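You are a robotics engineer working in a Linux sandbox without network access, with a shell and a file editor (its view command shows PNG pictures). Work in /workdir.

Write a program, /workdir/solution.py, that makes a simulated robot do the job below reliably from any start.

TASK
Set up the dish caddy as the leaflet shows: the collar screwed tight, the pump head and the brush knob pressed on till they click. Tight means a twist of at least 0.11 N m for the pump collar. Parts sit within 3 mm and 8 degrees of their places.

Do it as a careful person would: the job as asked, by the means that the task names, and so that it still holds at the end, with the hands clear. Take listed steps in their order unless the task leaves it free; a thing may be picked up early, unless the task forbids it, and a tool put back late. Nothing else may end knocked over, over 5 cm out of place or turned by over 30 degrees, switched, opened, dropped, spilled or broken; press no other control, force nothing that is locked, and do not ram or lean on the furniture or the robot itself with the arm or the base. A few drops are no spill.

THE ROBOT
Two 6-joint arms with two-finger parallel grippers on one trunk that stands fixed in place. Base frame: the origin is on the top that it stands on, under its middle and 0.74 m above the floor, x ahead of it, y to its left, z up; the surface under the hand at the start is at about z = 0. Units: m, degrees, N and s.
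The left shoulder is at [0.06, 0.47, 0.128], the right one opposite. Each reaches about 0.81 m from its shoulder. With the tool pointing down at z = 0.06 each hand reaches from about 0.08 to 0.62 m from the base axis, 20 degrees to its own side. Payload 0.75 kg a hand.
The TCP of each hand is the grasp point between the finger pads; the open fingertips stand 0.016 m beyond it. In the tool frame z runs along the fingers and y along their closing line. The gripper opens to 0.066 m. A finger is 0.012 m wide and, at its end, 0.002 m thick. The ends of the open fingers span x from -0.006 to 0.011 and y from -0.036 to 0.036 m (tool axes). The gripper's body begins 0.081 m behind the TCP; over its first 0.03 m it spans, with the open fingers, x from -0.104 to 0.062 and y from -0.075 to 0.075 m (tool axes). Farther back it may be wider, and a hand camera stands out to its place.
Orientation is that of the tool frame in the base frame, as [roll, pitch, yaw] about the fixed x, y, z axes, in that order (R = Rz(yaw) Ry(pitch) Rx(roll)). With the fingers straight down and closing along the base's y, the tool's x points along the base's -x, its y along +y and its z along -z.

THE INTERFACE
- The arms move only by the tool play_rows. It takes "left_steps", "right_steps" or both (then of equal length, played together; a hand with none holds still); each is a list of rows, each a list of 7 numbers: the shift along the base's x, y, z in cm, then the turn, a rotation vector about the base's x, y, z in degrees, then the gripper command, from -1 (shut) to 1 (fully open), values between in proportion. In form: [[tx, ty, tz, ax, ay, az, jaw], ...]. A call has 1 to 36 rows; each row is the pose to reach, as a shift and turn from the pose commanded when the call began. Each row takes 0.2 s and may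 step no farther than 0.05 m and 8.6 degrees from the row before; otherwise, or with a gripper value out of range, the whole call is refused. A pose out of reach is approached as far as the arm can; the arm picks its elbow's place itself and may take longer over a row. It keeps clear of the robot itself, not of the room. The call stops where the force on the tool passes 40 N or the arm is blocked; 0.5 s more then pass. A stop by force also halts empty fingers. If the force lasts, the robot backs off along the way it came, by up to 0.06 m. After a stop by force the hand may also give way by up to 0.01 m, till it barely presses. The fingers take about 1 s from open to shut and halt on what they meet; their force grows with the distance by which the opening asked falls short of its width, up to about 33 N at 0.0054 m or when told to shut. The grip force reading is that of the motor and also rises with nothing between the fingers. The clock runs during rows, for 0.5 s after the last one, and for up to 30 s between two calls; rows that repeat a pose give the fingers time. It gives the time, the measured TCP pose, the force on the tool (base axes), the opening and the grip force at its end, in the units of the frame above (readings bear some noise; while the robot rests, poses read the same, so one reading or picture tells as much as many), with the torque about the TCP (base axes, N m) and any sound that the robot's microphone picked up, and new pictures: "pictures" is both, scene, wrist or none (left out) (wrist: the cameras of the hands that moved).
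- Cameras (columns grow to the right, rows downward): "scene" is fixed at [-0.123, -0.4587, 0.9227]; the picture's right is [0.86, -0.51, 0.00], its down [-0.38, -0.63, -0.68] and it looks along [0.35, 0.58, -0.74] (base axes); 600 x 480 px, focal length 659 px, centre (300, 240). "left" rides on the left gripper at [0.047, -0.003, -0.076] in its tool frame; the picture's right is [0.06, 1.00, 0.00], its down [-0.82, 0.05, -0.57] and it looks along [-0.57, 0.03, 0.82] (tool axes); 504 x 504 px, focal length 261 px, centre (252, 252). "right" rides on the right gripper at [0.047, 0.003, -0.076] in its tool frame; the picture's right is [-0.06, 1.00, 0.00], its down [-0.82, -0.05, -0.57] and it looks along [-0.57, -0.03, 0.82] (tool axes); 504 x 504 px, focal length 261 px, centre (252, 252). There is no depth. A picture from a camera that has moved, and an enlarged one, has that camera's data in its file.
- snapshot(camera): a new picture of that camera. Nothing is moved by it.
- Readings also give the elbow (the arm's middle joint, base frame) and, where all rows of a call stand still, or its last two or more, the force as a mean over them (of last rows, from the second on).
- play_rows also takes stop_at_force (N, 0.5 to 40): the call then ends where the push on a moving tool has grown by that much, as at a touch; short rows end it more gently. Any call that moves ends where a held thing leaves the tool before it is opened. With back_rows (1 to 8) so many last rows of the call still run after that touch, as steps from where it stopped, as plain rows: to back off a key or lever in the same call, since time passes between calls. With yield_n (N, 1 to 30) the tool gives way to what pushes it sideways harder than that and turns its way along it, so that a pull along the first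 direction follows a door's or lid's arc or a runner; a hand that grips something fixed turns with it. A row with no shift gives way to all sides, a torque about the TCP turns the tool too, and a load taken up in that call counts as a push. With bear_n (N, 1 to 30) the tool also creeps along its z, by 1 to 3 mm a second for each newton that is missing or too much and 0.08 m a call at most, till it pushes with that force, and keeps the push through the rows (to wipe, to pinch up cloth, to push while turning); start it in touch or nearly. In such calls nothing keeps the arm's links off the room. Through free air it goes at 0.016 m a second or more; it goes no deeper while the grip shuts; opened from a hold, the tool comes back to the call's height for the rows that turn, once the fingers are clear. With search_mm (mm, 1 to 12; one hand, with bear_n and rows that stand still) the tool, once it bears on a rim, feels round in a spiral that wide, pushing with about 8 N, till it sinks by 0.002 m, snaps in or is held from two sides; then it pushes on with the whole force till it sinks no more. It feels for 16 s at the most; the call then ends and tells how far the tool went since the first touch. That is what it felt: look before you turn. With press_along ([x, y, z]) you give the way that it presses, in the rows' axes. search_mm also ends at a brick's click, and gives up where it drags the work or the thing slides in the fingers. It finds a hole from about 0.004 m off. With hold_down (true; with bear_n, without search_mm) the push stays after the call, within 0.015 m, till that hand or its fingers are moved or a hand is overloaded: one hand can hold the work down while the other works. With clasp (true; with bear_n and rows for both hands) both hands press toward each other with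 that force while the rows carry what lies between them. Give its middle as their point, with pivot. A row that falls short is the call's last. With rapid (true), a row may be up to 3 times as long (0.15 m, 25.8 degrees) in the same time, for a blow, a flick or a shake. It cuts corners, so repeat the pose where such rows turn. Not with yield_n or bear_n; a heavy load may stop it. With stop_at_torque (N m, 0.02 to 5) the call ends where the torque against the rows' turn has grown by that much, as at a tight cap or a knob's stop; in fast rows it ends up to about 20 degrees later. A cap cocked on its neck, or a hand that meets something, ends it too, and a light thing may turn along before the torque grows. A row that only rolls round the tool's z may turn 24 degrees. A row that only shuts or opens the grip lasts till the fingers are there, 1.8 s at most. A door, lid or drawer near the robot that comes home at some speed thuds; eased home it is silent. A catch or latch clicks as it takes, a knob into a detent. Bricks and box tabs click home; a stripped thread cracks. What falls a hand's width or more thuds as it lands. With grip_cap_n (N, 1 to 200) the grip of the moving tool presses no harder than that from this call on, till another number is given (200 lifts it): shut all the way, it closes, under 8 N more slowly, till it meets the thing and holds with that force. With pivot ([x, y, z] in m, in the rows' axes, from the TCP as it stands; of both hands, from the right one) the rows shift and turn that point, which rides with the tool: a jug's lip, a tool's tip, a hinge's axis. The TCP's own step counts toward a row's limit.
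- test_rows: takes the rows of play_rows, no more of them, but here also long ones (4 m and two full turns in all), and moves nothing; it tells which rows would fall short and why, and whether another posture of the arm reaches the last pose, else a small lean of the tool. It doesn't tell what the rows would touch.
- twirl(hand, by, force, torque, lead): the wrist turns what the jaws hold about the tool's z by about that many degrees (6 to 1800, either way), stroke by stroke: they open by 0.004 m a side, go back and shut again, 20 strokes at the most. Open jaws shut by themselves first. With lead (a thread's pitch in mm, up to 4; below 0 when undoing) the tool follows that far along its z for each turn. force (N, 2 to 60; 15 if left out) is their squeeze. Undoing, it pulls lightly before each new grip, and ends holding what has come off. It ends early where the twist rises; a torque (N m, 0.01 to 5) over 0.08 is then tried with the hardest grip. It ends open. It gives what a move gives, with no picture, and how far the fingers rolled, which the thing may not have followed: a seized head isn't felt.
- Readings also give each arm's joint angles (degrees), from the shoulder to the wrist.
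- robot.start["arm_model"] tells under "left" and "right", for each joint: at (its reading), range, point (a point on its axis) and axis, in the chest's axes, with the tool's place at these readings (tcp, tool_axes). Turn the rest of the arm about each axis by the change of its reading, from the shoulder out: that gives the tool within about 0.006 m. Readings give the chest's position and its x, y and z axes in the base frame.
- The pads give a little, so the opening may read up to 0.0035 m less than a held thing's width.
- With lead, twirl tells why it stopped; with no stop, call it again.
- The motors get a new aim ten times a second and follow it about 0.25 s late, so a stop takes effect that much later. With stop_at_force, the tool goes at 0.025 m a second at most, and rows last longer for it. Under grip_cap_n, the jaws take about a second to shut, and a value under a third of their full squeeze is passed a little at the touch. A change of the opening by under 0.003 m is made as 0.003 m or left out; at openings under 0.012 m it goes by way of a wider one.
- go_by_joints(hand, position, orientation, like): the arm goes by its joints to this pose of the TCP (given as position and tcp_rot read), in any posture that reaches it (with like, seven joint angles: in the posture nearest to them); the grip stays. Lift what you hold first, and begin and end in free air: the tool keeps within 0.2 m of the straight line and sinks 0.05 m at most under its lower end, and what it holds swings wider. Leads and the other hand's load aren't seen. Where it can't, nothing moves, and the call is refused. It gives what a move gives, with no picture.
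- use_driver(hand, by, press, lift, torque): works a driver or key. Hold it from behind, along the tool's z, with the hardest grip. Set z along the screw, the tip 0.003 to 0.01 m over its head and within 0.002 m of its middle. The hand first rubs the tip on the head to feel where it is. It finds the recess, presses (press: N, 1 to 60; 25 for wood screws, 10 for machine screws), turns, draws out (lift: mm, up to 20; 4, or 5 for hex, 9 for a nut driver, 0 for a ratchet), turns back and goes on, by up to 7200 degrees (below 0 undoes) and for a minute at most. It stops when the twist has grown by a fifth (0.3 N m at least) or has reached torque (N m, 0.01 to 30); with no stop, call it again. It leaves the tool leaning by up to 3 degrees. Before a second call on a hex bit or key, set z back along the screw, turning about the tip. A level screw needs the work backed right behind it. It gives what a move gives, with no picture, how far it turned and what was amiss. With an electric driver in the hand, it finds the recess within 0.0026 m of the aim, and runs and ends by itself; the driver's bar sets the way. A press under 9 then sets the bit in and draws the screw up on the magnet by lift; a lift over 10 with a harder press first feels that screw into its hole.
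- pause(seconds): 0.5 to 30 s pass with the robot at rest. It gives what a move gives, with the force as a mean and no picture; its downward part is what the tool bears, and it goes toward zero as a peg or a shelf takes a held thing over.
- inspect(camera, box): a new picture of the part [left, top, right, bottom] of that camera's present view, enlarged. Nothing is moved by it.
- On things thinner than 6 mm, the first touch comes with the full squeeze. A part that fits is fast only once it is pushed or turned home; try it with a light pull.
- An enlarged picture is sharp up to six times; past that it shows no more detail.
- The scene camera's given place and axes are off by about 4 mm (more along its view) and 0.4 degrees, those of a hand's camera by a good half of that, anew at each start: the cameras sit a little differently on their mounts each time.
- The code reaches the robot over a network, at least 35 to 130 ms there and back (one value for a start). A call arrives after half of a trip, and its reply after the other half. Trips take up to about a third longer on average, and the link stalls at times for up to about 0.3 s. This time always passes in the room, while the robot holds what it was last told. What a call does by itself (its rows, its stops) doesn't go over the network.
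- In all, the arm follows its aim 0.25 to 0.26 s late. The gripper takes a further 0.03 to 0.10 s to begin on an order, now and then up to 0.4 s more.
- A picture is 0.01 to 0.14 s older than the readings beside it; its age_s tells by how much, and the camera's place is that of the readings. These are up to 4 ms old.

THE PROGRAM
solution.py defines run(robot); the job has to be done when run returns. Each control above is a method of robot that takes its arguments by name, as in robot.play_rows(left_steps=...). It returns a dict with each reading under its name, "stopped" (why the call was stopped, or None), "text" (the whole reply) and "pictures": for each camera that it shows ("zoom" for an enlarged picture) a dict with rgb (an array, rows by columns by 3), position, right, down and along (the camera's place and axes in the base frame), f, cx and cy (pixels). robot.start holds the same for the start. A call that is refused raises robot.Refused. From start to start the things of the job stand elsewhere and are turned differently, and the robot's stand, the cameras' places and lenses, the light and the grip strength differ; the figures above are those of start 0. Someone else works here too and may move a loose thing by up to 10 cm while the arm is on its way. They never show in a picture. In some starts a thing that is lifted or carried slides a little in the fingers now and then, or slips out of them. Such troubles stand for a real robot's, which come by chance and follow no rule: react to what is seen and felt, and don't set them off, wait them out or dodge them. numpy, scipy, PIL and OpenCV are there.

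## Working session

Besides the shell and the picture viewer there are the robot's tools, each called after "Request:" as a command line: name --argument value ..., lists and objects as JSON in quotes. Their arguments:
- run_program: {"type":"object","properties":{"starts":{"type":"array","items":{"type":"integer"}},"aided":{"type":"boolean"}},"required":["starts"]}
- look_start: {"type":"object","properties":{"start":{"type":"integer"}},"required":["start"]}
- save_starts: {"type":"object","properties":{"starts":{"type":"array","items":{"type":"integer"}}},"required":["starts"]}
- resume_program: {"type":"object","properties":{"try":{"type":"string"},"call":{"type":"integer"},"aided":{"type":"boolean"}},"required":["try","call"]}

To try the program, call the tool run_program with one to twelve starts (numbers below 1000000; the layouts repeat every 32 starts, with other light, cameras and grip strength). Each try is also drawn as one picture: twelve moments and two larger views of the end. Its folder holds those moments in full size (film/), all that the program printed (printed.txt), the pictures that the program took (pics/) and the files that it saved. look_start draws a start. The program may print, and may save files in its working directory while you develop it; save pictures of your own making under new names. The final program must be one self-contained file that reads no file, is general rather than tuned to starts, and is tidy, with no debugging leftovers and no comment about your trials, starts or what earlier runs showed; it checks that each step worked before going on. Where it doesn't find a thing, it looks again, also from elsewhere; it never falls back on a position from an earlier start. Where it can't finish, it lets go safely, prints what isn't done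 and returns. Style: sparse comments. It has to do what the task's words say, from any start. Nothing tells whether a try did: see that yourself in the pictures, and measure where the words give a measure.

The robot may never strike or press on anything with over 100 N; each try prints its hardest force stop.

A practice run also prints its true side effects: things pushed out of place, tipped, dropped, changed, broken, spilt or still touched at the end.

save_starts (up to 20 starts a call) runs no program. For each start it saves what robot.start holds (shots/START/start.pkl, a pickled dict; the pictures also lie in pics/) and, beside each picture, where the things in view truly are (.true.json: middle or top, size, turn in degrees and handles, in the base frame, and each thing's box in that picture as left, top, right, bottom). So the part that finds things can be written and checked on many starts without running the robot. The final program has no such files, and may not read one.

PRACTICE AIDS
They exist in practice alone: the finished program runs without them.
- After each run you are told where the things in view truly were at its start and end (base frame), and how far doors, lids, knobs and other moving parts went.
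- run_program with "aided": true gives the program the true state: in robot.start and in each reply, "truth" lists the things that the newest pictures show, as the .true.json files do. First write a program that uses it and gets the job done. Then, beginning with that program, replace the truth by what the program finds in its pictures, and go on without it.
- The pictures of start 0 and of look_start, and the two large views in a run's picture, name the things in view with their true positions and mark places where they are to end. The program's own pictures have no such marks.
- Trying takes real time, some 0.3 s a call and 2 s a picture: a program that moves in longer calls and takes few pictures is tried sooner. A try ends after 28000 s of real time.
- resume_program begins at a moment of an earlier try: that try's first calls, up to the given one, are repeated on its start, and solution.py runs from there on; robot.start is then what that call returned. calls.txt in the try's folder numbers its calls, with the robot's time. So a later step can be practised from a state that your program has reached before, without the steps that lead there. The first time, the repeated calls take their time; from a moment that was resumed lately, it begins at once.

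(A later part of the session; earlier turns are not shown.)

```bash
cd /workdir; cat src/h_job.py
```

```text
from g_scene import *  #dev


# --------------------------------------------------------------------- job

class Step:
    """One step of the leaflet; lengths in mm.

    The part goes to seat (x, z) on its base and passes a rim at each of the heights in gates;
    below the height inside it is safe to let go. It is gripped across width with the
    fingertips at height tip, at one of yaws and within leans, and the grip may read less by give.
    A loose part has room to lie off centre on its seat.
    """

    def __init__(self, name, base, seat, gates, inside, tip, width, force,
                 yaws=range(0, 360, 15), leans=(-36, 36), give=4, clicks=False, loose=False, part=None):
        self.name, self.part = name, part or PARTS[name]
        self.base, self.seat = base, pose((seat[0] * MM, 0, seat[1] * MM))
        self.gates, self.inside = np.array(gates) * MM, inside * MM
        self.tip, self.width, self.give, self.force = tip * MM, width * MM, give * MM, force
        self.yaws, self.leans = np.array(yaws) * DEG, np.arange(leans[0], leans[1] + 1, 6) * DEG
        self.clicks, self.loose = clicks, loose
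        self.wide, self.narrow, self.ajar = np.minimum(self.width + np.array([24, 9, 7]) * MM, OPEN)
        self.hover = self.part.shape.height - self.tip + 0.03

    def for_fallen(self, part):
        return Step(self.name, None, (0, 0), [], 0, part.middle - 8, part.width, self.force,
                    (0, 180) if part.symmetry else range(0, 360, 15), (-54, 54), self.give / MM, part=part)


STEPS = (
    Step("bottle", "caddy", (-64, 6), [28], 10, 50, 50, 33, (0, 90, 180, 270)),
    Step("pump", "bottle", (0, 13), [90], 8, 95, 12, 25, leans=(-24, 24)),
    Step("collar", "pump", (0, 86), [34, 10], 4, 3, 32.5, 25, leans=(-18, 18)),
    Step("head", "pump", (0, 110.5), [10], 7.5, 3, 21, 60, (70, 90, 110, 250, 270, 290), (-18, 18), clicks=True),
    Step("cup", "caddy", (4, 20), [14], 6, 16, 54, 15, leans=(-24, 24)),
    Step("brush", "cup", (0, 3), [23], 10, 25, 44, 20, leans=(-24, 24), loose=True),
    Step("knob", "brush", (0, 36.5), [9], 6, 5, 34, 60, leans=(-18, 18), clicks=True),
    Step("basket", "caddy", (68, 6), [28], 12, 32, 38, 15, (90, 270)),
    Step("sponge", "basket", (0, 3), [43], 15, 52, 28, 6, (90, 270), (-12, 30), give=20, loose=True),
)
STEP_OF = {step.name: step for step in STEPS}
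LEANS = np.arange(-54, 55, 6) * DEG
NUDGES = np.array([(0, 0), (0, 0), (1.3, 0), (-1.3, 0), (0, 1.3), (0, -1.3), (2.5, 0), (-2.5, 0)]) * MM
PITCH, THREAD = 3.3 * MM, 730 * DEG
FIRM, TIGHT = 0.17, 0.27  # readings in N m, which include the wrist's own friction
EASY, ATTEMPTS = 3.5, 7


def on_seat(seat, T):
    """The seat's pose, turned about its axis as T is."""
    return seat @ pose(yaw=yaw_of(inv(seat) @ T))


def family_mark(marks, root):
    """How well a thing showed, going by the better half of itself and all that it carries."""
    found = sorted(mark for thing, mark in marks.items() if root in thing.chain()) or [0.0]
    return np.mean(found[len(found) // 2:])


def spun(thing, T):
    """The poses that a part may have rolled to unseen: the head's body is round, but its spout isn't."""
    spins = (0, -5, 5, -10, 10, -15, 15, -20, 20, -26, 26) if thing.name == "head" else (0,)
    return [T @ pose(yaw=spin * DEG) for spin in spins]


class Seat(Frame):
    """Where a part is to go, on a base or on the table, and how it is to be tipped on the way."""

    def __init__(self, T, base=None, gates=(0.0,), inside=0.0035, tipped=np.eye(4)):
        super().__init__(T, base)
        self.gates, self.inside, self.tipped = gates, inside, tipped


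class Plan:
    """A grasp in the part's frame, and the opening and the turn of the part on its seat that go with it."""

    def __init__(self, cost, at_seat, grasp, opening, spin):
        self.cost, self.at_seat, self.grasp, self.opening, self.spin = cost, at_seat, grasp, opening, spin


class Job(Scene):

    def __init__(self, robot):
        super().__init__(robot)
        self.done, self.mishaps, self.turned = [], [], 0.0

    def seat(self, step):
        base, T = self.things[step.base], step.seat
        if step.name == "head":
            T = T @ pose(yaw=yaw_of(self.things["caddy"].world()) - yaw_of(base.world()))
        return Seat(T, base, step.gates, step.inside)

    def lift_for(self, thing):
        if not thing.parent:
            return 0.015
        return thing.parent.world()[2, 3] + thing.parent.shape.height - thing.world()[2, 3] + 0.008

    def aversion(self, poses):
        """A cost on tool poses like those in which something has gone wrong."""
        return sum(2 * np.exp(-np.sum(((poses - T) * (3, 3, 3, 15)) ** 2, axis=(1, 2))) for T in self.mishaps)

    def plan(self, arm, step, seat):
        thing, obstacles = self.things[step.name], self.obstacles(self.things[step.name])
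        leans = step.leans if seat.parent else LEANS
        grasps = np.array([grasp_pose(step.tip, yaw, lean) for yaw in step.yaws for lean in leans])
        taking, giving = thing.world() @ grasps, seat.world() @ seat.tipped @ grasps
        openings = step.wide, step.narrow
        takes = np.array([posture_costs(arm, [(back(taking, share * step.hover), opening) for share in (0, 0.5, 1)]
                                        + [(up(taking, self.lift_for(thing)), step.width)], obstacles)
                          for opening in openings]) + [[0], [1.5]]
        give = posture_costs(arm, [(giving, step.ajar), (back(giving, step.hover), step.ajar),
                                   (up(giving, seat.gates[0] + 0.026), step.width)], obstacles)
        shape = len(step.yaws), len(leans)
        take, give = takes.min(axis=0) + self.aversion(taking), give + self.aversion(giving)
        cost = take.reshape(shape)[:, None] + give.reshape(shape) + ((leans - leans.mean()) / (24 * DEG)) ** 2
        turns = step.yaws[:, None] - step.yaws
        if thing.part.symmetry:
            cost[np.abs(wrap(turns, 2 * np.pi / thing.part.symmetry)) > DEG] = np.inf
        i, j, k = np.unravel_index(cost.argmin(), cost.shape)
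        best = i * shape[1] + k
        plan = Plan(cost.min(), give.min(), grasps[best], openings[takes[:, best].argmin()], -turns[i, j])
        plan.info = np.round([cost.min(), step.yaws[i] / DEG, step.yaws[j] / DEG, leans[k] / DEG], 1)  #dev
        return plan

    def spots(self, arm, thing, part):
        """Places on the table with room for the part, that this arm and the left one reach well."""
        cells = grid((0.26, 0.22), (0.14, 0.26), 0.02, 0.0).reshape(-1, 3)
        room = np.min([other.shape.distance(apply(inv(other.world()), cells + (0, 0, 0.01)))
                       for other in self.obstacles(thing)], axis=0) - part.shape.radius
        reaches = np.array([np.hypot(*(cells - each.shoulder)[:, :2].T) for each in (arm, self.left)])
        cost = (np.linalg.norm(cells - thing.world()[:3, 3], axis=1) - 3 * room.clip(max=0.06)
                + 4 * (reaches - 0.48).clip(0).sum(axis=0) + 4 * (0.25 - reaches[1]).clip(0))
        cost[room < 0.02], spots = np.inf, []
        while len(spots) < 4 and np.isfinite(cost.min()):
            cell = cells[cost.argmin()]
            cost[np.linalg.norm(cells - cell, axis=1) < 0.06] = np.inf
            spots.append(cell)
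        return spots

    def rests(self, arm, thing, part, symmetry, tipped=np.eye(4)):
        """Seats where the part may wait: on the table, or for the pump in its holder."""
        yaws = np.arange(0, 360 / symmetry if symmetry else 1, 45) * DEG
        if part is PARTS["pump"]:
            return [Seat(IN_HOLDER @ pose(yaw=yaw), self.things["holder"], [0.038], tipped=tipped) for yaw in yaws]
        return [Seat(pose(spot, yaw=np.arctan2(*(spot - self.left.shoulder)[1::-1]) + yaw), tipped=tipped)
                for spot in self.spots(arm, thing, part) for yaw in yaws]

    def relays(self, step, goal):
        """Ways to set the part down in a better place first, each as (cost, arm, seat)."""
        thing = self.things[step.name]
        for arm in self.arms:
            for seat in self.rests(arm, thing, thing.part, thing.part.symmetry):
                first = self.plan(arm, step, seat)
                if np.isfinite(first.cost):
                    place, thing.T = thing.T, seat.T @ pose(yaw=first.spin)
                    second = self.plan(self.left, step, goal)
                    thing.T = place
                    yield first.cost / 2 + second.cost + (2 if arm is self.right else 1), arm, seat

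    def bring_nearer(self, step, goal):
        thing, direct = self.things[step.name], self.plan(self.left, step, goal)
        if direct.cost < EASY or thing.parent:
            return
        cost, arm, seat = min(self.relays(step, goal), key=lambda relay: relay[0], default=(np.inf, None, None))
        dev_note("relay?", direct.cost, cost, arm and arm.side, seat and seat.T[:2, 3] / MM)  #dev
        if cost >= direct.cost:
            return
        if arm is self.right:
            self.park(self.left)
            self.prepare(arm, thing)
        self.put(arm, seat, self.pick(arm, step, seat))
        self.release(arm, seat)
        if arm is self.right:
            self.park(arm)

    def prepare(self, arm, thing):
        """Calibrate the second arm on the thing that it is to fetch."""
        if arm.mount is None:
            self.measure_mount(arm)
        arm.error = np.zeros(18)
        self.gauge(arm, self.views_round(arm, thing), thing)

    def sight(self, arm, thing):
        """Look at a thing, and at what it stands on; returns whether that is still where it was."""
        view, marks = self.look(arm)
        root = thing.chain()[-1]
        if family_mark(marks, root) > CONVINCING + 0.1:
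            return view, True
        was = root.T
        if self.identify([root.part], [view], was[:2, 3], (0.12, 0.12)):
            if family_mark(self.fit(arm, view), root) > CONVINCING:
                return view, np.linalg.norm(root.T[:3, 3] - was[:3, 3]) < 0.012
        root.T = was
        self.search_for(root.name)
        return view, False

    def search_for(self, name):
        self.park(self.right)
        self.find(name)

    def take_hold(self, arm, step, seat):
        thing = self.things[step.name]
        for _ in range(3):
            plan = self.plan(arm, step, seat)
            dev_note("plan", step.name, plan.info)  #dev
            if not np.isfinite(plan.cost):
                self.cut_margin()
                self.search_for(thing.chain()[-1].name)
                raise Trouble("there is no way to grip it")
            arm.opening = plan.opening
            self.go(arm, back(thing.world() @ plan.grasp, step.hover), 0.08)
            if self.sight(arm, thing)[1]:
                break
            if arm is self.right or thing.part is not step.part:
                raise Trouble("it has been moved")
        else:
            raise Trouble("it doesn't show clearly")
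        target = thing.world() @ plan.grasp
        arm.move(back(target, step.hover - 0.02), within=1.5 * MM)
        arm.move(target, within=MM)
        self.close(arm, step)
        thing.attach(arm.hand)
        arm.held, arm.hold = thing, step
        thing.grip(pose((0, -self.grip_offset(thing, plan), 0)) @ thing.T, PAD)
        self.look(arm)
        dev_note("in hand", untwist(plan.grasp @ thing.T) / spread(1, 1, 1, 1))  #dev
        return plan.spin

    def pick(self, arm, step, seat):
        lift = self.lift_for(self.things[step.name])
        spin = self.take_hold(arm, step, seat)
        arm.retreat(up(arm.hand.world(), lift))
        return spin

    @staticmethod
    def close(arm, step):
        arm.relax()
        arm.grip(0, grip_cap_n=step.force)
        arm.grip(0)
        dev_note("gripped", arm.width / MM, arm.reply[arm.side + "_grasp_force"])  #dev
        if not -step.give < arm.width - step.width < 0.003:
            raise Trouble("the grip missed it")

    @staticmethod
    def grip_offset(thing, plan):
        """How far the gripped point was off the middle between the fingers."""
        return apply(thing.T, apply(plan.grasp, PAD))[1]

    def check_spin(self, thing, view):
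        if thing.name == "head":
            was = thing.T
            self.refit(view, thing, spun(thing, was), IN_HAND)
            T = on_seat(was, thing.T)
            thing.grip(on_seat(thing.home, T), PAD)
            thing.T = T
            dev_note("spin", yaw_of(inv(was) @ T) / DEG)  #dev

    def check_slide(self, arm, view):
        """Find the held part again, wherever it has slid to between the fingers."""
        self.check_spin(arm.held, view)
        thing, was = arm.held, arm.held.T
        down = unit(-arm.hand.world()[2, :3] * (1, 0, 1))
        fits = [(self.refit(view, thing, [was], IN_HAND) + 0.1, thing.home)]
        for drops, swings in (((0, -5, 5), (0, -8, 8)), (range(0, 37, 6), (0, -16, 16, -28, 28, -40, 40))):
            for drop, swing in itertools.product(drops, swings):
                slid = pose(PAD + down * drop * MM, turn((0, swing * DEG, 0))) @ pose(-PAD) @ was
                mark = self.refit(view, thing, [shifted(slid, (x * MM, 0, 0)) for x in (0, -4, 4)], SLIDING)
                fits.append((mark * (mark > CONVINCING - 0.1), thing.T))
            mark, T = max(fits, key=lambda fit: fit[0])
            if mark > CONVINCING + 0.1:
                break
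        thing.grip(T, PAD)
        if T is fits[0][1]:
            thing.T = was
        else:
            self.check_spin(thing, view)
        dev_note("slide", round(100 * fits[0][0] - 10), round(100 * mark), untwist(inv(pose(PAD)) @ thing.T @ inv(was) @ pose(PAD)) / spread(1, 1, 1, 1))  #dev

    def over(self, arm, seat, height, nudge=(0, 0)):
        """The tool pose that has the held part this far above the seat, and nudged along the hand's x and y."""
        thing = arm.held
        spin = yaw_of(inv(seat.world()) @ thing.world())
        if thing.part.symmetry:
            spin -= wrap(spin, 2 * np.pi / thing.part.symmetry)
        T = seat.world() @ pose((0, 0, height), yaw=spin) @ inv(thing.T)
        return shifted(T, T[:3, :2] @ nudge * (1, 1, 0))

    def height_over(self, arm, seat):
        return (inv(seat.world()) @ arm.held.world())[2, 3]

    def line_up(self, arm, seat, height, nudge):
        for _ in range(4):
            target, foot = self.over(arm, seat, height, nudge), arm.held.T[:3, 3]
            arm.move(target, within=0.6 * MM, point=foot)
            self.look(arm)
            off = arm.miss(self.over(arm, seat, height, nudge), arm.held.T[:3, 3])
            dev_note("offer", height / MM, off / MM)  #dev
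            if np.hypot(*off[:2]) < 0.9 * MM:
                return

    def lower(self, arm, seat, gate, end, nudge):
        """Feel the way down through a gate; returns the height that the part has come to."""
        aim = reached = self.height_over(arm, seat)
        while aim > (end if end > 0 else -0.009) and not arm.clicked:
            lag = reached - aim
< truncated lines 307-340 >
...t_over(arm, seat)))
        raise Trouble("it doesn't go in")

    def press(self, arm, target, deepest):
        """Push straight down past a pose until the part under the hand clicks."""
        nudge = np.zeros(3)
        for depth in np.arange(0.004, deepest, 0.002):
            if arm.clicked or arm.push > 32:
                break
            arm.follow(arm.line(shifted(target, nudge - (0, 0, depth)), 0.006))
            nudge[:2] -= 0.6 * arm.miss(target)[:2]
            dev_note("press", depth / MM, arm.miss(target) / MM, np.array(arm.reply[arm.side + "_force"]))  #dev

    def press_on_top(self, arm, thing):
        """Press a part home with the shut fingertips."""
        grasps = np.array([grasp_pose(thing.shape.height, yaw * DEG, 0) for yaw in range(0, 360, 30)])
        poses = thing.world() @ grasps
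        cost = posture_costs(arm, [(poses, 0.0), (up(poses, 0.03), 0.0)], self.obstacles(thing))
        arm.opening = 0.03
        self.go(arm, up(poses[cost.argmin()], 0.03), 0.03)
        if not self.sight(arm, thing)[1]:
            raise Trouble("the caddy has been moved")
        target = thing.world() @ grasps[cost.argmin()]
        arm.grip(0.002, grip_cap_n=200)
        arm.move(up(target, 0.005), within=0.8 * MM)
        self.press(arm, target, 0.018)
        arm.retreat(up(target, 0.04))
        arm.grip(0.03)

    def release(self, arm, seat):
        thing, gripped = arm.held, apply(inv(arm.held.home), PAD)
        arm.relax()
        thing.attach(seat.parent)
        thing.T = on_seat(seat.T, thing.T) if seat.parent else levelled(thing.T)
        arm.held = None
        self.withdraw(arm, arm.hold, gripped)

    def withdraw(self, arm, step, gripped):
        """Open as wide as there is room for, and draw back with the gripped point midway between the fingers."""
        thing, here = self.things[step.name], arm.hand.world()
        openings = np.linspace(step.ajar, min(step.width + 0.032, OPEN), 7)
        gaps = np.array([clearance(np.array([here, back(here, step.hover / 2)]), opening,
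                                   self.obstacles(thing)).min() for opening in openings])
        arm.grip(openings[gaps >= min(gaps[0] - 0.5 * MM, 0.003)].max(), grip_cap_n=200)
        aside = apply(inv(arm.hand.world()) @ thing.world(), gripped)[1]
        dev_note("opened", arm.width / MM, "aside", aside / MM)  #dev
        centred = arm.hand.world() @ pose((0, aside, 0))
        if abs(aside) > 0.25 * (arm.opening - step.width):
            arm.retreat(centred)
        arm.retreat(back(centred, step.hover))

    def centre(self, arm, step):
        """Bring the held part, with a loose one that it is fixed on, to the middle of its seat."""
        base = self.things[step.base]
        base.T = base.home = on_seat(STEP_OF[base.name].seat, base.T)
        self.line_up(arm, Seat(base.T @ self.seat(step).T, base.parent), 0.5 * MM, (0, 0))

    @staticmethod
    def is_loose(thing):
        return thing.name in STEP_OF and STEP_OF[thing.name].loose

    def settle(self, view, thing):
        """Fit a part within the play that its seat gives it; returns its mark."""
        if not self.is_loose(thing):
            return self.refit(view, thing, spun(thing, thing.home), spread(0.5, 0.3, 0.7, 1.5))
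        middle = on_seat(STEP_OF[thing.name].seat, thing.home)
        starts = [middle @ pose((x * MM, y * MM, 0)) for x in (0, -2, 2) for y in (0, -2, 2)]
        mark = self.refit(view, thing, starts, spread(1.2, 0.3, 0.5, 2))
        thing.home = up(levelled(thing.T), middle[2, 3])
        return mark

    def sits(self, arm, thing, home):
        """Whether a new picture shows the thing down on its seat rather than above it."""
        thing.T = thing.home = home
        view = self.look(arm)[0]
        if self.is_loose(thing.parent):
            self.settle(view, thing.parent)
        raised = self.refit(view, thing, [up(home, z * MM) for z in (5, 10, 16, 28)], spread(0.4, 1.5, 0.8, 1.5))
        higher = thing.T
        seated = self.settle(view, thing)
        dev_note("sits?", thing.name, round(100 * seated), round(100 * raised), round((higher - home)[2, 3] / MM), untwist(inv(home) @ thing.T) / spread(1, 1, 1, 1))  #dev
        if (higher - home)[2, 3] < 0.0045:
            seated = max(seated, raised)
        if arm.clicked or seated > max(CONVINCING - 0.05, raised - 0.15):
            thing.T = thing.home = on_seat(thing.home, thing.T)
            return True
        thing.T, thing.home = higher if raised > CONVINCING else home, None
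        return False

    def confirm(self, arm, thing, home):
        if self.sits(arm, thing, home):
            return
        height = max(0.17, (thing.parent.world() @ home)[2, 3] + 0.1)
        for roll in (-90, 90):
            self.go(arm, self.overhead(arm, thing.parent.world()[:3, 3], height, roll))
            if self.sits(arm, thing, home):
                return
        raise Trouble("it doesn't sit right")

    def wrench(self, arm, roll, sink=0.0):
        """The tool pose that grips the collar with the wrist rolled to that angle."""
        place = (self.things["pump"].world() @ STEP_OF["collar"].seat)[:3, 3]
        T = pose(place - (0, 0, sink)) @ grasp_pose(-0.004, 0, 0, PAD * (0, 1, 1))
        return T @ pose(yaw=roll - arm.joints(T @ inv(arm.hand.T))[5])

    def roll(self, arm, end, sink=0.0):
        rolls = np.linspace(arm.q[5], end, int(abs(end - arm.q[5]) / (6 * DEG)) + 2)[1:]
        arm.follow([arm.joints(self.wrench(arm, roll, sink) @ inv(arm.hand.T)) for roll in rolls])

    def sweep(self, arm, opening):
        """The longest run of wrist angles that is free round the collar."""
        rolls = np.arange(-156, 157, 12) * DEG
        poses = np.array([self.wrench(arm, roll) for roll in rolls])
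        clear = clearance(poses, opening, self.obstacles(self.things["collar"], self.things["pump"])) > 0.003
        runs, _ = ndimage.label(clear & arm.allows(arm.joints(poses)))
        rolls = rolls[runs == np.bincount(runs, runs > 0).argmax()]
        if len(rolls) < 4 or not runs.any():
            raise Trouble("there is no room to turn it")
        return rolls[0], rolls[-1]

    def stroke(self, arm, first, last):
        """Turn the gripped collar on, in small steps near the thread's end; returns whether it is tight."""
        roll, firm = first, 0
        while roll < last or firm:
            by = 3 * DEG if firm else 6 * DEG if self.turned > THREAD - 75 * DEG else 24 * DEG
            roll, self.turned = roll + by, self.turned + by
            self.roll(arm, roll, MM + PITCH * (roll - first) / (2 * np.pi))
            dev_note("turn", round(self.turned / DEG), round(100 * arm.torque), arm.push, arm.miss(self.wrench(arm, roll)) / MM)  #dev
            firm = firm + 1 if arm.torque > FIRM else 0
            if arm.torque > TIGHT or firm > 3:
                return True
        return False

    def screw(self, arm, step):
        collar, opening = self.things["collar"], step.width + 0.012
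        first, last = self.sweep(arm, opening)
        arm.opening = opening
        self.go(arm, back(self.wrench(arm, first), 0.05), 0.03)
        while self.turned < 2 * THREAD:
            if not self.sight(arm, collar)[1]:
                raise Trouble("the caddy has been moved")
            arm.move(self.wrench(arm, first), within=0.6 * MM)
            self.close(arm, step)
            tight = self.stroke(arm, first, last - 12 * DEG)
            arm.grip(opening, grip_cap_n=200)
            collar.T = collar.home = up(step.seat, -PITCH * min(self.turned, THREAD) / (2 * np.pi))
            if tight:
                arm.retreat(back(arm.hand.world(), 0.05))
                return self.confirm(arm, collar, up(step.seat, -PITCH * THREAD / (2 * np.pi)))
            self.roll(arm, first)
        raise Trouble("it doesn't come tight")

    def misfit(self, step):
        """How far a seated part is off its place, as a share of what is allowed."""
        thing = self.things[step.name]
        T = inv(self.things["caddy"].world()) @ thing.world()
        if step.name == "head":
            return abs(yaw_of(T)) / (8 * DEG)
        if step.loose or self.is_loose(thing.parent):
            return np.hypot(T[0, 3] - STEP_OF[thing.chain()[-2].name].seat[0, 3], T[1, 3]) / (3 * MM)
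        return 0.0

    def insert(self, arm, step):
        seat = self.seat(step)
        self.bring_nearer(step, seat)
        self.put(arm, seat, self.pick(arm, step, seat))
        if step.clicks:
            self.press(arm, self.over(arm, seat, 0.0), 0.013)
        if step.loose or (arm.clicked and self.is_loose(seat.parent)):
            self.centre(arm, step)
        self.release(arm, seat)

    def landing(self, arm, step):
        """The best seat to tip a fallen part onto."""
        thing, better = self.things[step.name], step.part.better
        seats = self.rests(arm, thing, better, 1, better.shape.rest @ thing.shape.upright)
        if not seats:
            raise Trouble("there is no place to stand it up")
        plans = [self.plan(arm, step, seat) for seat in seats]
        return seats[np.lexsort([[plan.at_seat for plan in plans], [plan.cost for plan in plans]])[0]]

    def tip_back(self, arm, thing):
        """Turn a fallen part in the air toward standing, and set it down."""
        part = thing.part
        step = STEP_OF[part.name].for_fallen(part)
        self.bring_nearer(step, self.landing(arm, step))
        seat = self.landing(arm, step)
        spin = self.pick(arm, step, seat)
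        thing.part, thing.shape = part.better, part.better.shape
        thing.grip(thing.T @ pose(yaw=-spin) @ inv(seat.tipped), PAD)
        self.put(arm, seat, 0.0)
        self.release(arm, seat)

    def is_back_in_holder(self, arm, pump):
        holder = self.things["holder"]
        marks = [judge(view, Thing(PARTS["pump"], IN_HOLDER, holder), [holder])[0]
                 for view in self.views_round(arm, holder, 0.2)]
        dev_note("in holder?", np.array(marks) * 100)  #dev
        if marks and np.median(marks) > DOUBTFUL:
            pump.part = PARTS["pump"]
            pump.attach(holder)
            pump.T = pump.home = IN_HOLDER
        return pump.parent is holder

    def stand_up(self, arm, thing):
        """Find a dropped part and tip it upright; it may have lain the other way round, so check that too."""
        for _ in range(3):
            if thing.name == "pump" and self.is_back_in_holder(arm, thing):
                return
            self.search_for(thing.name)
            self.tell_pose(thing)
            if not thing.part.better:
                return
            while thing.part.better:
                self.tip_back(arm, thing)
            thing.fall()
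        raise Trouble("it doesn't stand up")

    def adjust(self, arm, step):
        thing = self.things[step.name]
        self.take_hold(arm, step, Seat(thing.T, thing.parent))
        self.centre(arm, step)
        self.release(arm, self.seat(step))
        self.confirm(arm, thing, thing.T)

    def do(self, step, adjustments):
        arm = self.left
        if step.name not in self.things:
            self.find("holder" if step.name == "pump" else step.name)
        thing = self.things[step.name]
        if thing.dropped or thing.part.better:
            self.stand_up(arm, thing)
        if not arm.clicked and (thing.home is None or thing.parent is not self.things[step.base]):
            self.insert(arm, step)
        if thing.home is None:
            self.confirm(arm, thing, thing.T)
        if step.name == "collar":
            self.screw(arm, step)
        if step.clicks and not arm.clicked:
            self.press_on_top(arm, thing)
            self.confirm(arm, thing, thing.home)
            if not arm.clicked:
                raise Trouble("it doesn't click")
        for limit in (0.45, 0.55, 0.7)[:adjustments]:
            if step.name == "sponge":
                self.go(arm, self.plumb(arm, thing.world()[:2, 3]))
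                self.settle(self.look(arm)[0], thing)
            dev_note("misfit", step.name, round(100 * self.misfit(step)))  #dev
            if self.misfit(step) < limit:
                break
            self.adjust(arm, step)

    def set_aside(self, arm, choice):
        thing = arm.held
        arm.retreat(up(arm.hand.world(), 0.01))
        seats = self.rests(arm, thing, thing.part, 0)
        if not seats:
            raise Trouble("there is no place to set it down")
        seat = seats[choice % len(seats)]
        seat.T = seat.T @ pose(yaw=yaw_of(inv(seat.world()) @ thing.world()))
        self.put(arm, seat, 0.0)
        self.release(arm, seat)

    def let_go(self, arm, step):
        """Get the hand empty and clear after a trouble."""
        for choice in range(5):
            try:
                if arm.held:
                    arm.grip(0)
                if arm.has_lost_hold():
                    self.lose(arm)
                if arm.held and np.linalg.norm((arm.held.world() - self.seat(step).world())[:3, 3]) < step.inside:
                    return self.release(arm, self.seat(step))
                if arm.held and choice < 3:
                    return self.set_aside(arm, choice)
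                if arm.held:
                    arm.touch_down()
                    self.lose(arm)
                if arm.opening == 0:
                    arm.grip(arm.width + 0.007, grip_cap_n=200)
                return arm.retreat(back(arm.hand.world(), 0.03))
            except Trouble as trouble:
                print(f"letting go: {trouble}")

    @staticmethod
    def lose(arm):
        arm.held.fall()
        arm.held = None

    def carry_out(self, step):
        self.left.clicked = False
        for attempt in range(ATTEMPTS):
            try:
                self.park(self.right)
                return self.do(step, ATTEMPTS - 1 - attempt)
            except Trouble as trouble:
                print(f"{step.name}: {trouble}")
            for arm in self.arms:
                if not arm.parked:
                    self.mishaps.append(arm.hand.world())
                    self.let_go(arm, step)
        raise Trouble(f"the {step.name} could not be fitted")

    def work(self):
        try:
            self.survey(SURVEY)
        except Trouble as trouble:
            print(f"looking round: {trouble}")
            self.survey(SECOND_SURVEY + SURVEY)
        dev_survey(self)  #dev
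        for step in STEPS:
            self.carry_out(step)
            self.done.append(step.name)


def run(robot):
    robot = dev_wrap(robot)  #dev
    job = Job(robot)
    DEV_JOB.append(job)  #dev
    try:
        job.work()
    except Trouble as trouble:
        print("Stopped:", trouble)
    for arm in job.arms:
        with contextlib.suppress(Trouble):
            job.park(arm)
    missing = [step.name for step in STEPS if step.name not in job.done or job.misfit(step) > 1]
    print("Not done: " + ", ".join(missing) if missing else "The caddy is set up.")
    dev_save(job)  #dev
```

```bash
cd /workdir; sed -n 300,345p src/h_job.py; cat src/b_arm.py
```

```text
                return

    def lower(self, arm, seat, gate, end, nudge):
        """Feel the way down through a gate; returns the height that the part has come to."""
        aim = reached = self.height_over(arm, seat)
        while aim > (end if end > 0 else -0.009) and not arm.clicked:
            lag = reached - aim
            if lag > (0.002 if reached < 0.002 else 0.004):
                break
            free = lag < 0.002 and aim < gate - 0.002
            aim = max(aim - 0.01, end) if free and aim > end + 0.003 else min(aim - 0.003, gate - 0.001)
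            arm.follow(arm.line(self.over(arm, seat, aim, nudge), 0.006))
            reached = self.height_over(arm, seat)
            dev_note("down", aim / MM, arm.miss(self.over(arm, seat, aim), arm.held.T[:3, 3]) / MM, np.array(arm.reply[arm.side + "_force"]))  #dev
        return reached

    def put(self, arm, seat, spin):
        """Carry the held part over its seat and let it down until it rests there."""
        thing, top = arm.held, seat.gates[0]
        for _ in range(3):
            self.go(arm, seat.world() @ pose((0, 0, top + 0.024), yaw=spin) @ inv(thing.T), 0.03)
            view, in_place = self.sight(arm, seat.parent) if seat.parent else (self.look(arm)[0], True)
            if in_place:
                break
        else:
            raise Trouble(f"the {seat.parent.name} doesn't show clearly")
        self.check_slide(arm, view)
        for nudge in NUDGES:
            resting = self.over(arm, seat, 0.0)
            if seat.parent and clearance(resting[None], arm.width, self.obstacles(thing))[0] < -MM:
                raise Trouble("it has slid in the fingers")
            for gate, end in zip(seat.gates, [*(np.array(seat.gates[1:]) + 0.006), 0.0]):
                self.line_up(arm, seat, gate + 0.004, nudge)
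                reached = self.lower(arm, seat, gate, end, nudge)
                if reached > end + 0.0035:
                    break
            self.check_slide(arm, self.look(arm)[0])
            dev_note("rests at", reached / MM, self.height_over(arm, seat) / MM)  #dev
            if arm.clicked or max(reached, self.height_over(arm, seat) - MM) < seat.inside:
                return
            arm.retreat(up(arm.hand.world(), top + 0.006 - self.height_over(arm, seat)))
        raise Trouble("it doesn't go in")

    def press(self, arm, target, deepest):
        """Push straight down past a pose until the part under the hand clicks."""
        nudge = np.zeros(3)
from a_geometry import *  #dev


# --------------------------------------------------------------------- arm

OPEN = 0.066
DOWN = pose(rotation=np.diag([-1.0, 1, -1]))


class Trouble(Exception):
    """A step went wrong in a way that a fresh attempt may mend."""


class Arm:
    """An arm's kinematics, their calibration, and moves that allow for joint friction."""

    AXES = np.eye(3)[[2, 1, 1, 2, 1, 2]]
    LINKS = np.array([[0, 0, 0], [0.06, 0, 0.3], [0, 0, 0.3], [0, 0, 0], [0, 0, 0], [0, 0, 0.2]])
    LOW = np.array([-170, -95, 22, -80, 12, -168]) * DEG
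    HIGH = np.array([170, 67, 170, 80, 122, 168]) * DEG
    FRICTION = np.array([0.16, 1.0, 0.42, 0.12, 0.19, 0.17]) * DEG
    BREAKAWAY = np.array([0.06, 0.1, 0.13, 0.1, 0.08, 0.08]) * DEG
    ERROR_SPREAD = np.r_[np.full(6, 2 * DEG), spread(6, 3, 0.2, 0.2), spread(0.5, 0.7, 0.3, 0.3)]

    def __init__(self, robot, side):
        self.robot, self.side = robot, side
        self.shoulder = np.add(robot.start["arm_model"][side]["point"][1], robot.start["chest position"])
        self.error = np.zeros(18)
        self.sag = np.zeros(6)
        self.opening = OPEN
        self.held = self.mount = self.hold = None
        self.clicked = self.parked = False
        self.hand = Frame(np.eye(4))
        self.read(robot.start)
        self.aim = self.q

    def links(self, q):
        frames = [pose(self.shoulder)]
        for axis, link, angle in zip(self.AXES, self.LINKS, q):
            R = turn(axis * angle)
            frames.append(frames[-1] @ pose(R @ link, R))
        return frames

    def nominal_joints(self, T, beyond=np.nan):
        """Joint angles for one pose or an array of poses; beyond the arm's length, the elbow gets that angle."""
        upper, bend = np.hypot(*self.LINKS[1, ::2]), np.arctan2(*self.LINKS[1, ::2])
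        fore = self.LINKS[2, 2]
        x, y, z = np.moveaxis(T[..., :3, 3] - self.LINKS[5, 2] * T[..., :3, 2] - self.shoulder, -1, 0)
        cos = (x * x + y * y + z * z - upper ** 2 - fore ** 2) / (2 * upper * fore)
        elbow = np.where(np.abs(cos) < 1, np.arccos(np.clip(cos, -1, 1)), beyond)
        waist = np.arctan2(y, x)
        lift = np.arctan2(np.hypot(x, y), z) - np.arctan2(fore * np.sin(elbow), upper + fore * cos)
        angles = np.nan_to_num(np.stack([waist, lift + elbow], axis=-1))
        M = np.swapaxes(Rotation.from_euler("ZY", angles).as_matrix(), -1, -2) @ T[..., :3, :3]
        return np.stack([waist, lift - bend, elbow + bend, np.arctan2(M[..., 1, 2], M[..., 0, 2]),
                         np.arccos(np.clip(M[..., 2, 2], -1, 1)),
                         np.arctan2(M[..., 2, 1], -M[..., 2, 0])], axis=-1)

    def tool(self, q):
        return twist(self.error[6:12]) @ self.links(q + self.error[:6])[-1] @ twist(self.error[12:])

    def joints(self, T):
        T = inv(twist(self.error[6:12])) @ T @ inv(twist(self.error[12:]))
        return self.nominal_joints(T) - self.error[:6]

    def allows(self, q):
        return np.all((q > self.LOW) & (q < self.HIGH), axis=-1)

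    def sensitivity(self, q):
        """How each calibration error moves the tool, in the tool's frame."""
        frames = self.links(q + self.error[:6])
        base = inv(frames[-1])
        hinges = [(base @ frame, axis) for frame, axis in zip(frames, self.AXES)]
        hinges += [(base, axis) for axis in np.eye(3)]
        turns = np.array([np.r_[np.cross(T[:3, 3], T[:3, :3] @ a), T[:3, :3] @ a] for T, a in hinges]).T
        return np.c_[turns[:, :6], np.r_[base[:3, :3], np.zeros((3, 3))], turns[:, 6:], np.eye(6)]

    def deviation(self, mean):
        return self.error - mean

    def correct(self, step):
        self.error = self.error + step

    def read(self, reply):
        self.reply = reply
        rotation = Rotation.from_euler("xyz", reply[self.side + "_tcp_rot"], degrees=True).as_matrix()
        self.q = self.nominal_joints(pose(reply[self.side + "_position"], rotation), beyond=0.0)
        self.width = reply[self.side + "_gripper_width"]
        self.push, self.torque = reply[self.side + "_force"][2], reply[self.side + "_torque"][2]
        self.clicked |= any(sound in str(reply.get("heard")) for sound in ("snap", "click"))
        self.hand = Frame(self.hand.T, Posture(self, self.q))
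        if self.held:
            self.held.parent = self.hand

    def call(self, control, aim, **arguments):
        self.parked = False
        try:
            self.read(control(**arguments))
        except self.robot.Refused as refusal:
            raise Trouble(str(refusal)) from None
        self.aim = self.q if self.reply["stopped"] else aim
        if self.reply["stopped"]:
            raise Trouble(self.reply["stopped"])
        if any("out of reach" in key for key in self.reply):
            self.aim = self.q + self.sag
            raise Trouble("the arm falls short")

    def fold(self):
        """Leave a stretched posture by the joints, where rows might bend the elbow the wrong way."""
        like, q = list(self.reply[self.side + "_joint angles"]), self.q.copy()
        like[1:6:2] = -8, 84, 104
        q[[1, 2, 4]] = np.array(like[1:6:2]) * DEG
        T = self.links(q)[-1]
        self.call(self.robot.go_by_joints, q, hand=self.side, position=T[:3, 3].tolist(), like=like,
                  orientation=Rotation.from_matrix(T[:3, :3]).as_euler("xyz", degrees=True).tolist())

    def play(self, aims, **options):
        """Send these joint aims as rows."""
        for first in range(0, len(aims), 36):
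            start, rows = self.links(self.aim)[-1], []
            for aim in aims[first:first + 36]:
                T = self.links(aim)[-1]
                rows.append([*(T[:3, 3] - start[:3, 3]) * 100, *rotvec_of(T[:3, :3] @ start[:3, :3].T) / DEG,
                             2 * self.opening / OPEN - 1])
            self.call(self.robot.play_rows, aim, **{self.side + "_steps": np.round(rows, 4).tolist()}, **options)

    def follow(self, path, **options):
        """Lead each joint along the path by as much as its friction holds it back."""
        behind, aims = self.q, []
        for q in path:
            behind = np.clip(behind, q - self.BREAKAWAY, q + self.BREAKAWAY)
            aims.append(q + self.sag + self.FRICTION * (q - behind) / self.BREAKAWAY)
        self.play(self.spaced(aims + aims[-1:]), **options)

    def spaced(self, aims):
        rows, last = [], self.aim
        for aim in aims:
            n = int(self.length(last, aim) / 0.04) + 1
            rows += [last + (aim - last) * (k + 1) / n for k in range(n)]
            last = aim
        return rows

    def length(self, a, b):
        step = untwist(inv(self.links(a)[-1]) @ self.links(b)[-1])
        return max(np.linalg.norm(step[:3]), 0.3 * np.linalg.norm(step[3:]), 0.3 * np.abs(a - b).max())

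    def travel(self, *stations, pace=0.025):
        """Go through free air along straight lines in joint space."""
        corners = np.array([self.q, *stations])
        ends = np.cumsum([0] + [self.length(a, b) + 1e-9 for a, b in zip(corners, corners[1:])])
        along = eased(int(ends[-1] / pace + np.sqrt(ends[-1] / pace) * 2) + 1) * ends[-1]
        self.free_move([np.array([np.interp(s, ends, joint) for joint in corners.T]) for s in along])

    def free_move(self, path):
        far = self.length(self.q, path[-1]) > 0.06
        self.follow(path)
        self.sag = np.clip(self.sag + (path[-1] - self.q) * (0.7 if far else 0.3), -3 * DEG, 3 * DEG)

    def line(self, target, pace, partly=False):
        """Joints along the straight way to a pose; partly, as far as the arm reaches."""
        start = self.hand.world()
        shift, rotation = target[:3, 3] - start[:3, 3], rotvec_of(target[:3, :3] @ start[:3, :3].T)
        size = max(np.linalg.norm(shift), 0.3 * np.linalg.norm(rotation))
        poses = [pose(start[:3, 3] + shift * t, turn(rotation * t) @ start[:3, :3])
                 for t in eased(int(1.5 * size / pace) + 2)]
        path = self.joints(np.array(poses) @ inv(self.hand.T))
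        slack = np.maximum(np.maximum(self.LOW - self.q, self.q - self.HIGH), 0) + 2 * DEG
        fine = np.all((path > self.LOW - slack) & (path < self.HIGH + slack), axis=1)
        if not (partly or fine.all()):
            raise Trouble("out of reach")
        return list(path[np.minimum.accumulate(fine)]) or [self.q]

    def miss(self, target, point=(0, 0, 0)):
        """How far a point of the tool is from where the target pose would have it."""
        point = np.array(point, float)
        return apply(self.hand.world(), point) - apply(target, point)

    def move(self, target, within, point=(0, 0, 0)):
        """Go straight to a pose, and correct until the point is within that distance."""
        for _ in range(4):
            self.free_move(self.line(target, 0.015))
            if np.linalg.norm(self.miss(target, point) * (1, 1, 0.4)) < within:
                break

    def retreat(self, target):
        self.free_move(self.line(target, 0.015, partly=True))

    def touch_down(self):
        """Sink until something bears what the hand holds."""
        here = self.hand.world()
        for height in np.arange(here[2, 3], 0, -0.004):
            self.follow(self.line(up(here, height - here[2, 3]), 0.006, partly=True))
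            if self.hand.world()[2, 3] > height + 0.005:
                break

    def grip(self, opening, **options):
        self.opening = min(opening, OPEN)
        self.play([self.aim] * 2, **options)

    def relax(self):
        """Take the lead off the joints, so that they stay put while the fingers move."""
        self.follow([self.q])

    def has_lost_hold(self):
        return self.held is not None and self.width < self.hold.width - self.hold.give - MM


def eased(n):
    return (1 - np.cos(np.arange(1, n + 1) / n * np.pi)) / 2
```

Request:
resume_program --try "032_start172" --call 287 --aided true

```text
start 172: the program ran to its end; ended at 738 s after 149 calls; force stops 0; side effects: caddy knob is still touched; picture: runs/034_start172/film.png
truly, at the start (base frame, m): stoneware caddy middle [0.339, 0.142, 0.017], turned 8.0 degrees; amber soap bottle middle [0.374, 0.302, 0.052], turned 114.0 degrees; soap pump middle [0.235, 0.376, 0.068], turned -100.0 degrees; drip cup middle [0.38, 0.411, 0.013], turned 60.0 degrees; pot brush middle [0.138, 0.194, 0.023], turned -112.0 degrees; sponge basket middle [0.316, 0.021, 0.023], turned 177.0 degrees; dry orange sponge middle [0.365, -0.078, 0.036], turned 108.0 degrees; pump collar middle [0.289, 0.251, 0.008], turned 105.0 degrees; pump head middle [0.139, 0.327, 0.009], turned -95.0 degrees; brush knob middle [0.172, -0.052, 0.014], turned 145.0 degrees; bean hopper middle [0.215, -0.165, 0.017], turned -90.0 degrees; knurled grind nut middle [0.3, -0.17, 0.005], turned -90.0 degrees; burr shaft middle [0.365, -0.18, 0.052], turned -90.0 degrees; wooden pump holder middle [0.235, 0.376, 0.023], turned -100.0 degrees; dish caddy leaflet middle [0.564, 0.16, 0.133], turned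 -90.0 degrees; mill case middle [0.315, -0.29, 0.037], turned -90.0 degrees
truly, at the end (base frame, m): stoneware caddy middle [0.34, 0.141, 0.017], turned 8.0 degrees; amber soap bottle middle [0.277, 0.132, 0.058], turned 98.0 degrees; drip cup middle [0.343, 0.142, 0.033], turned 14.0 degrees; pot brush middle [0.344, 0.143, 0.046], turned 35.0 degrees; sponge basket middle [0.316, 0.021, 0.023], turned 177.0 degrees; dry orange sponge middle [0.365, -0.078, 0.036], turned 108.0 degrees; pump collar middle [0.277, 0.132, 0.106], turned 0.0 degrees; pump head middle [0.279, 0.12, 0.138], turned 9.0 degrees; brush knob middle [0.344, 0.142, 0.088], turned 94.0 degrees; dish caddy leaflet middle [0.564, 0.16, 0.133], turned -90.0 degrees; wooden pump holder middle [0.236, 0.375, 0.023], turned -100.0 degrees; burr ring middle [0.355, -0.415, 0.012], turned -90.0 degrees; shaft bridge middle [0.275, -0.42, 0.008], turned -90.0 degrees; mill case middle [0.315, -0.29, 0.037], turned -90.0 degrees; knurled grind nut middle [0.3, -0.17, 0.005], turned -90.0 degrees; burr shaft middle [0.365, -0.18, 0.052], turned -90.0 degrees
6.1>3.2>0.9 t0 | 8.3>6.5>5.2 t1 | 5.3 t1 | 8.9>9.0>8.4 t2 | 8.7>8.9>8.5 t3 | 
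9.4>9.4>9.2 t3 | 8.4>8.6>8.7 t2 | 8.6>6.1>3.2 t2 | 8.0>4.8>1.4 t1 | 6.5>3.6>1.2 t2 | 
4.4 t2 | 8.1>5.7>3.5 t1 | 5.5 t1 | 5.6 t1 | 4.0 t1 |
```

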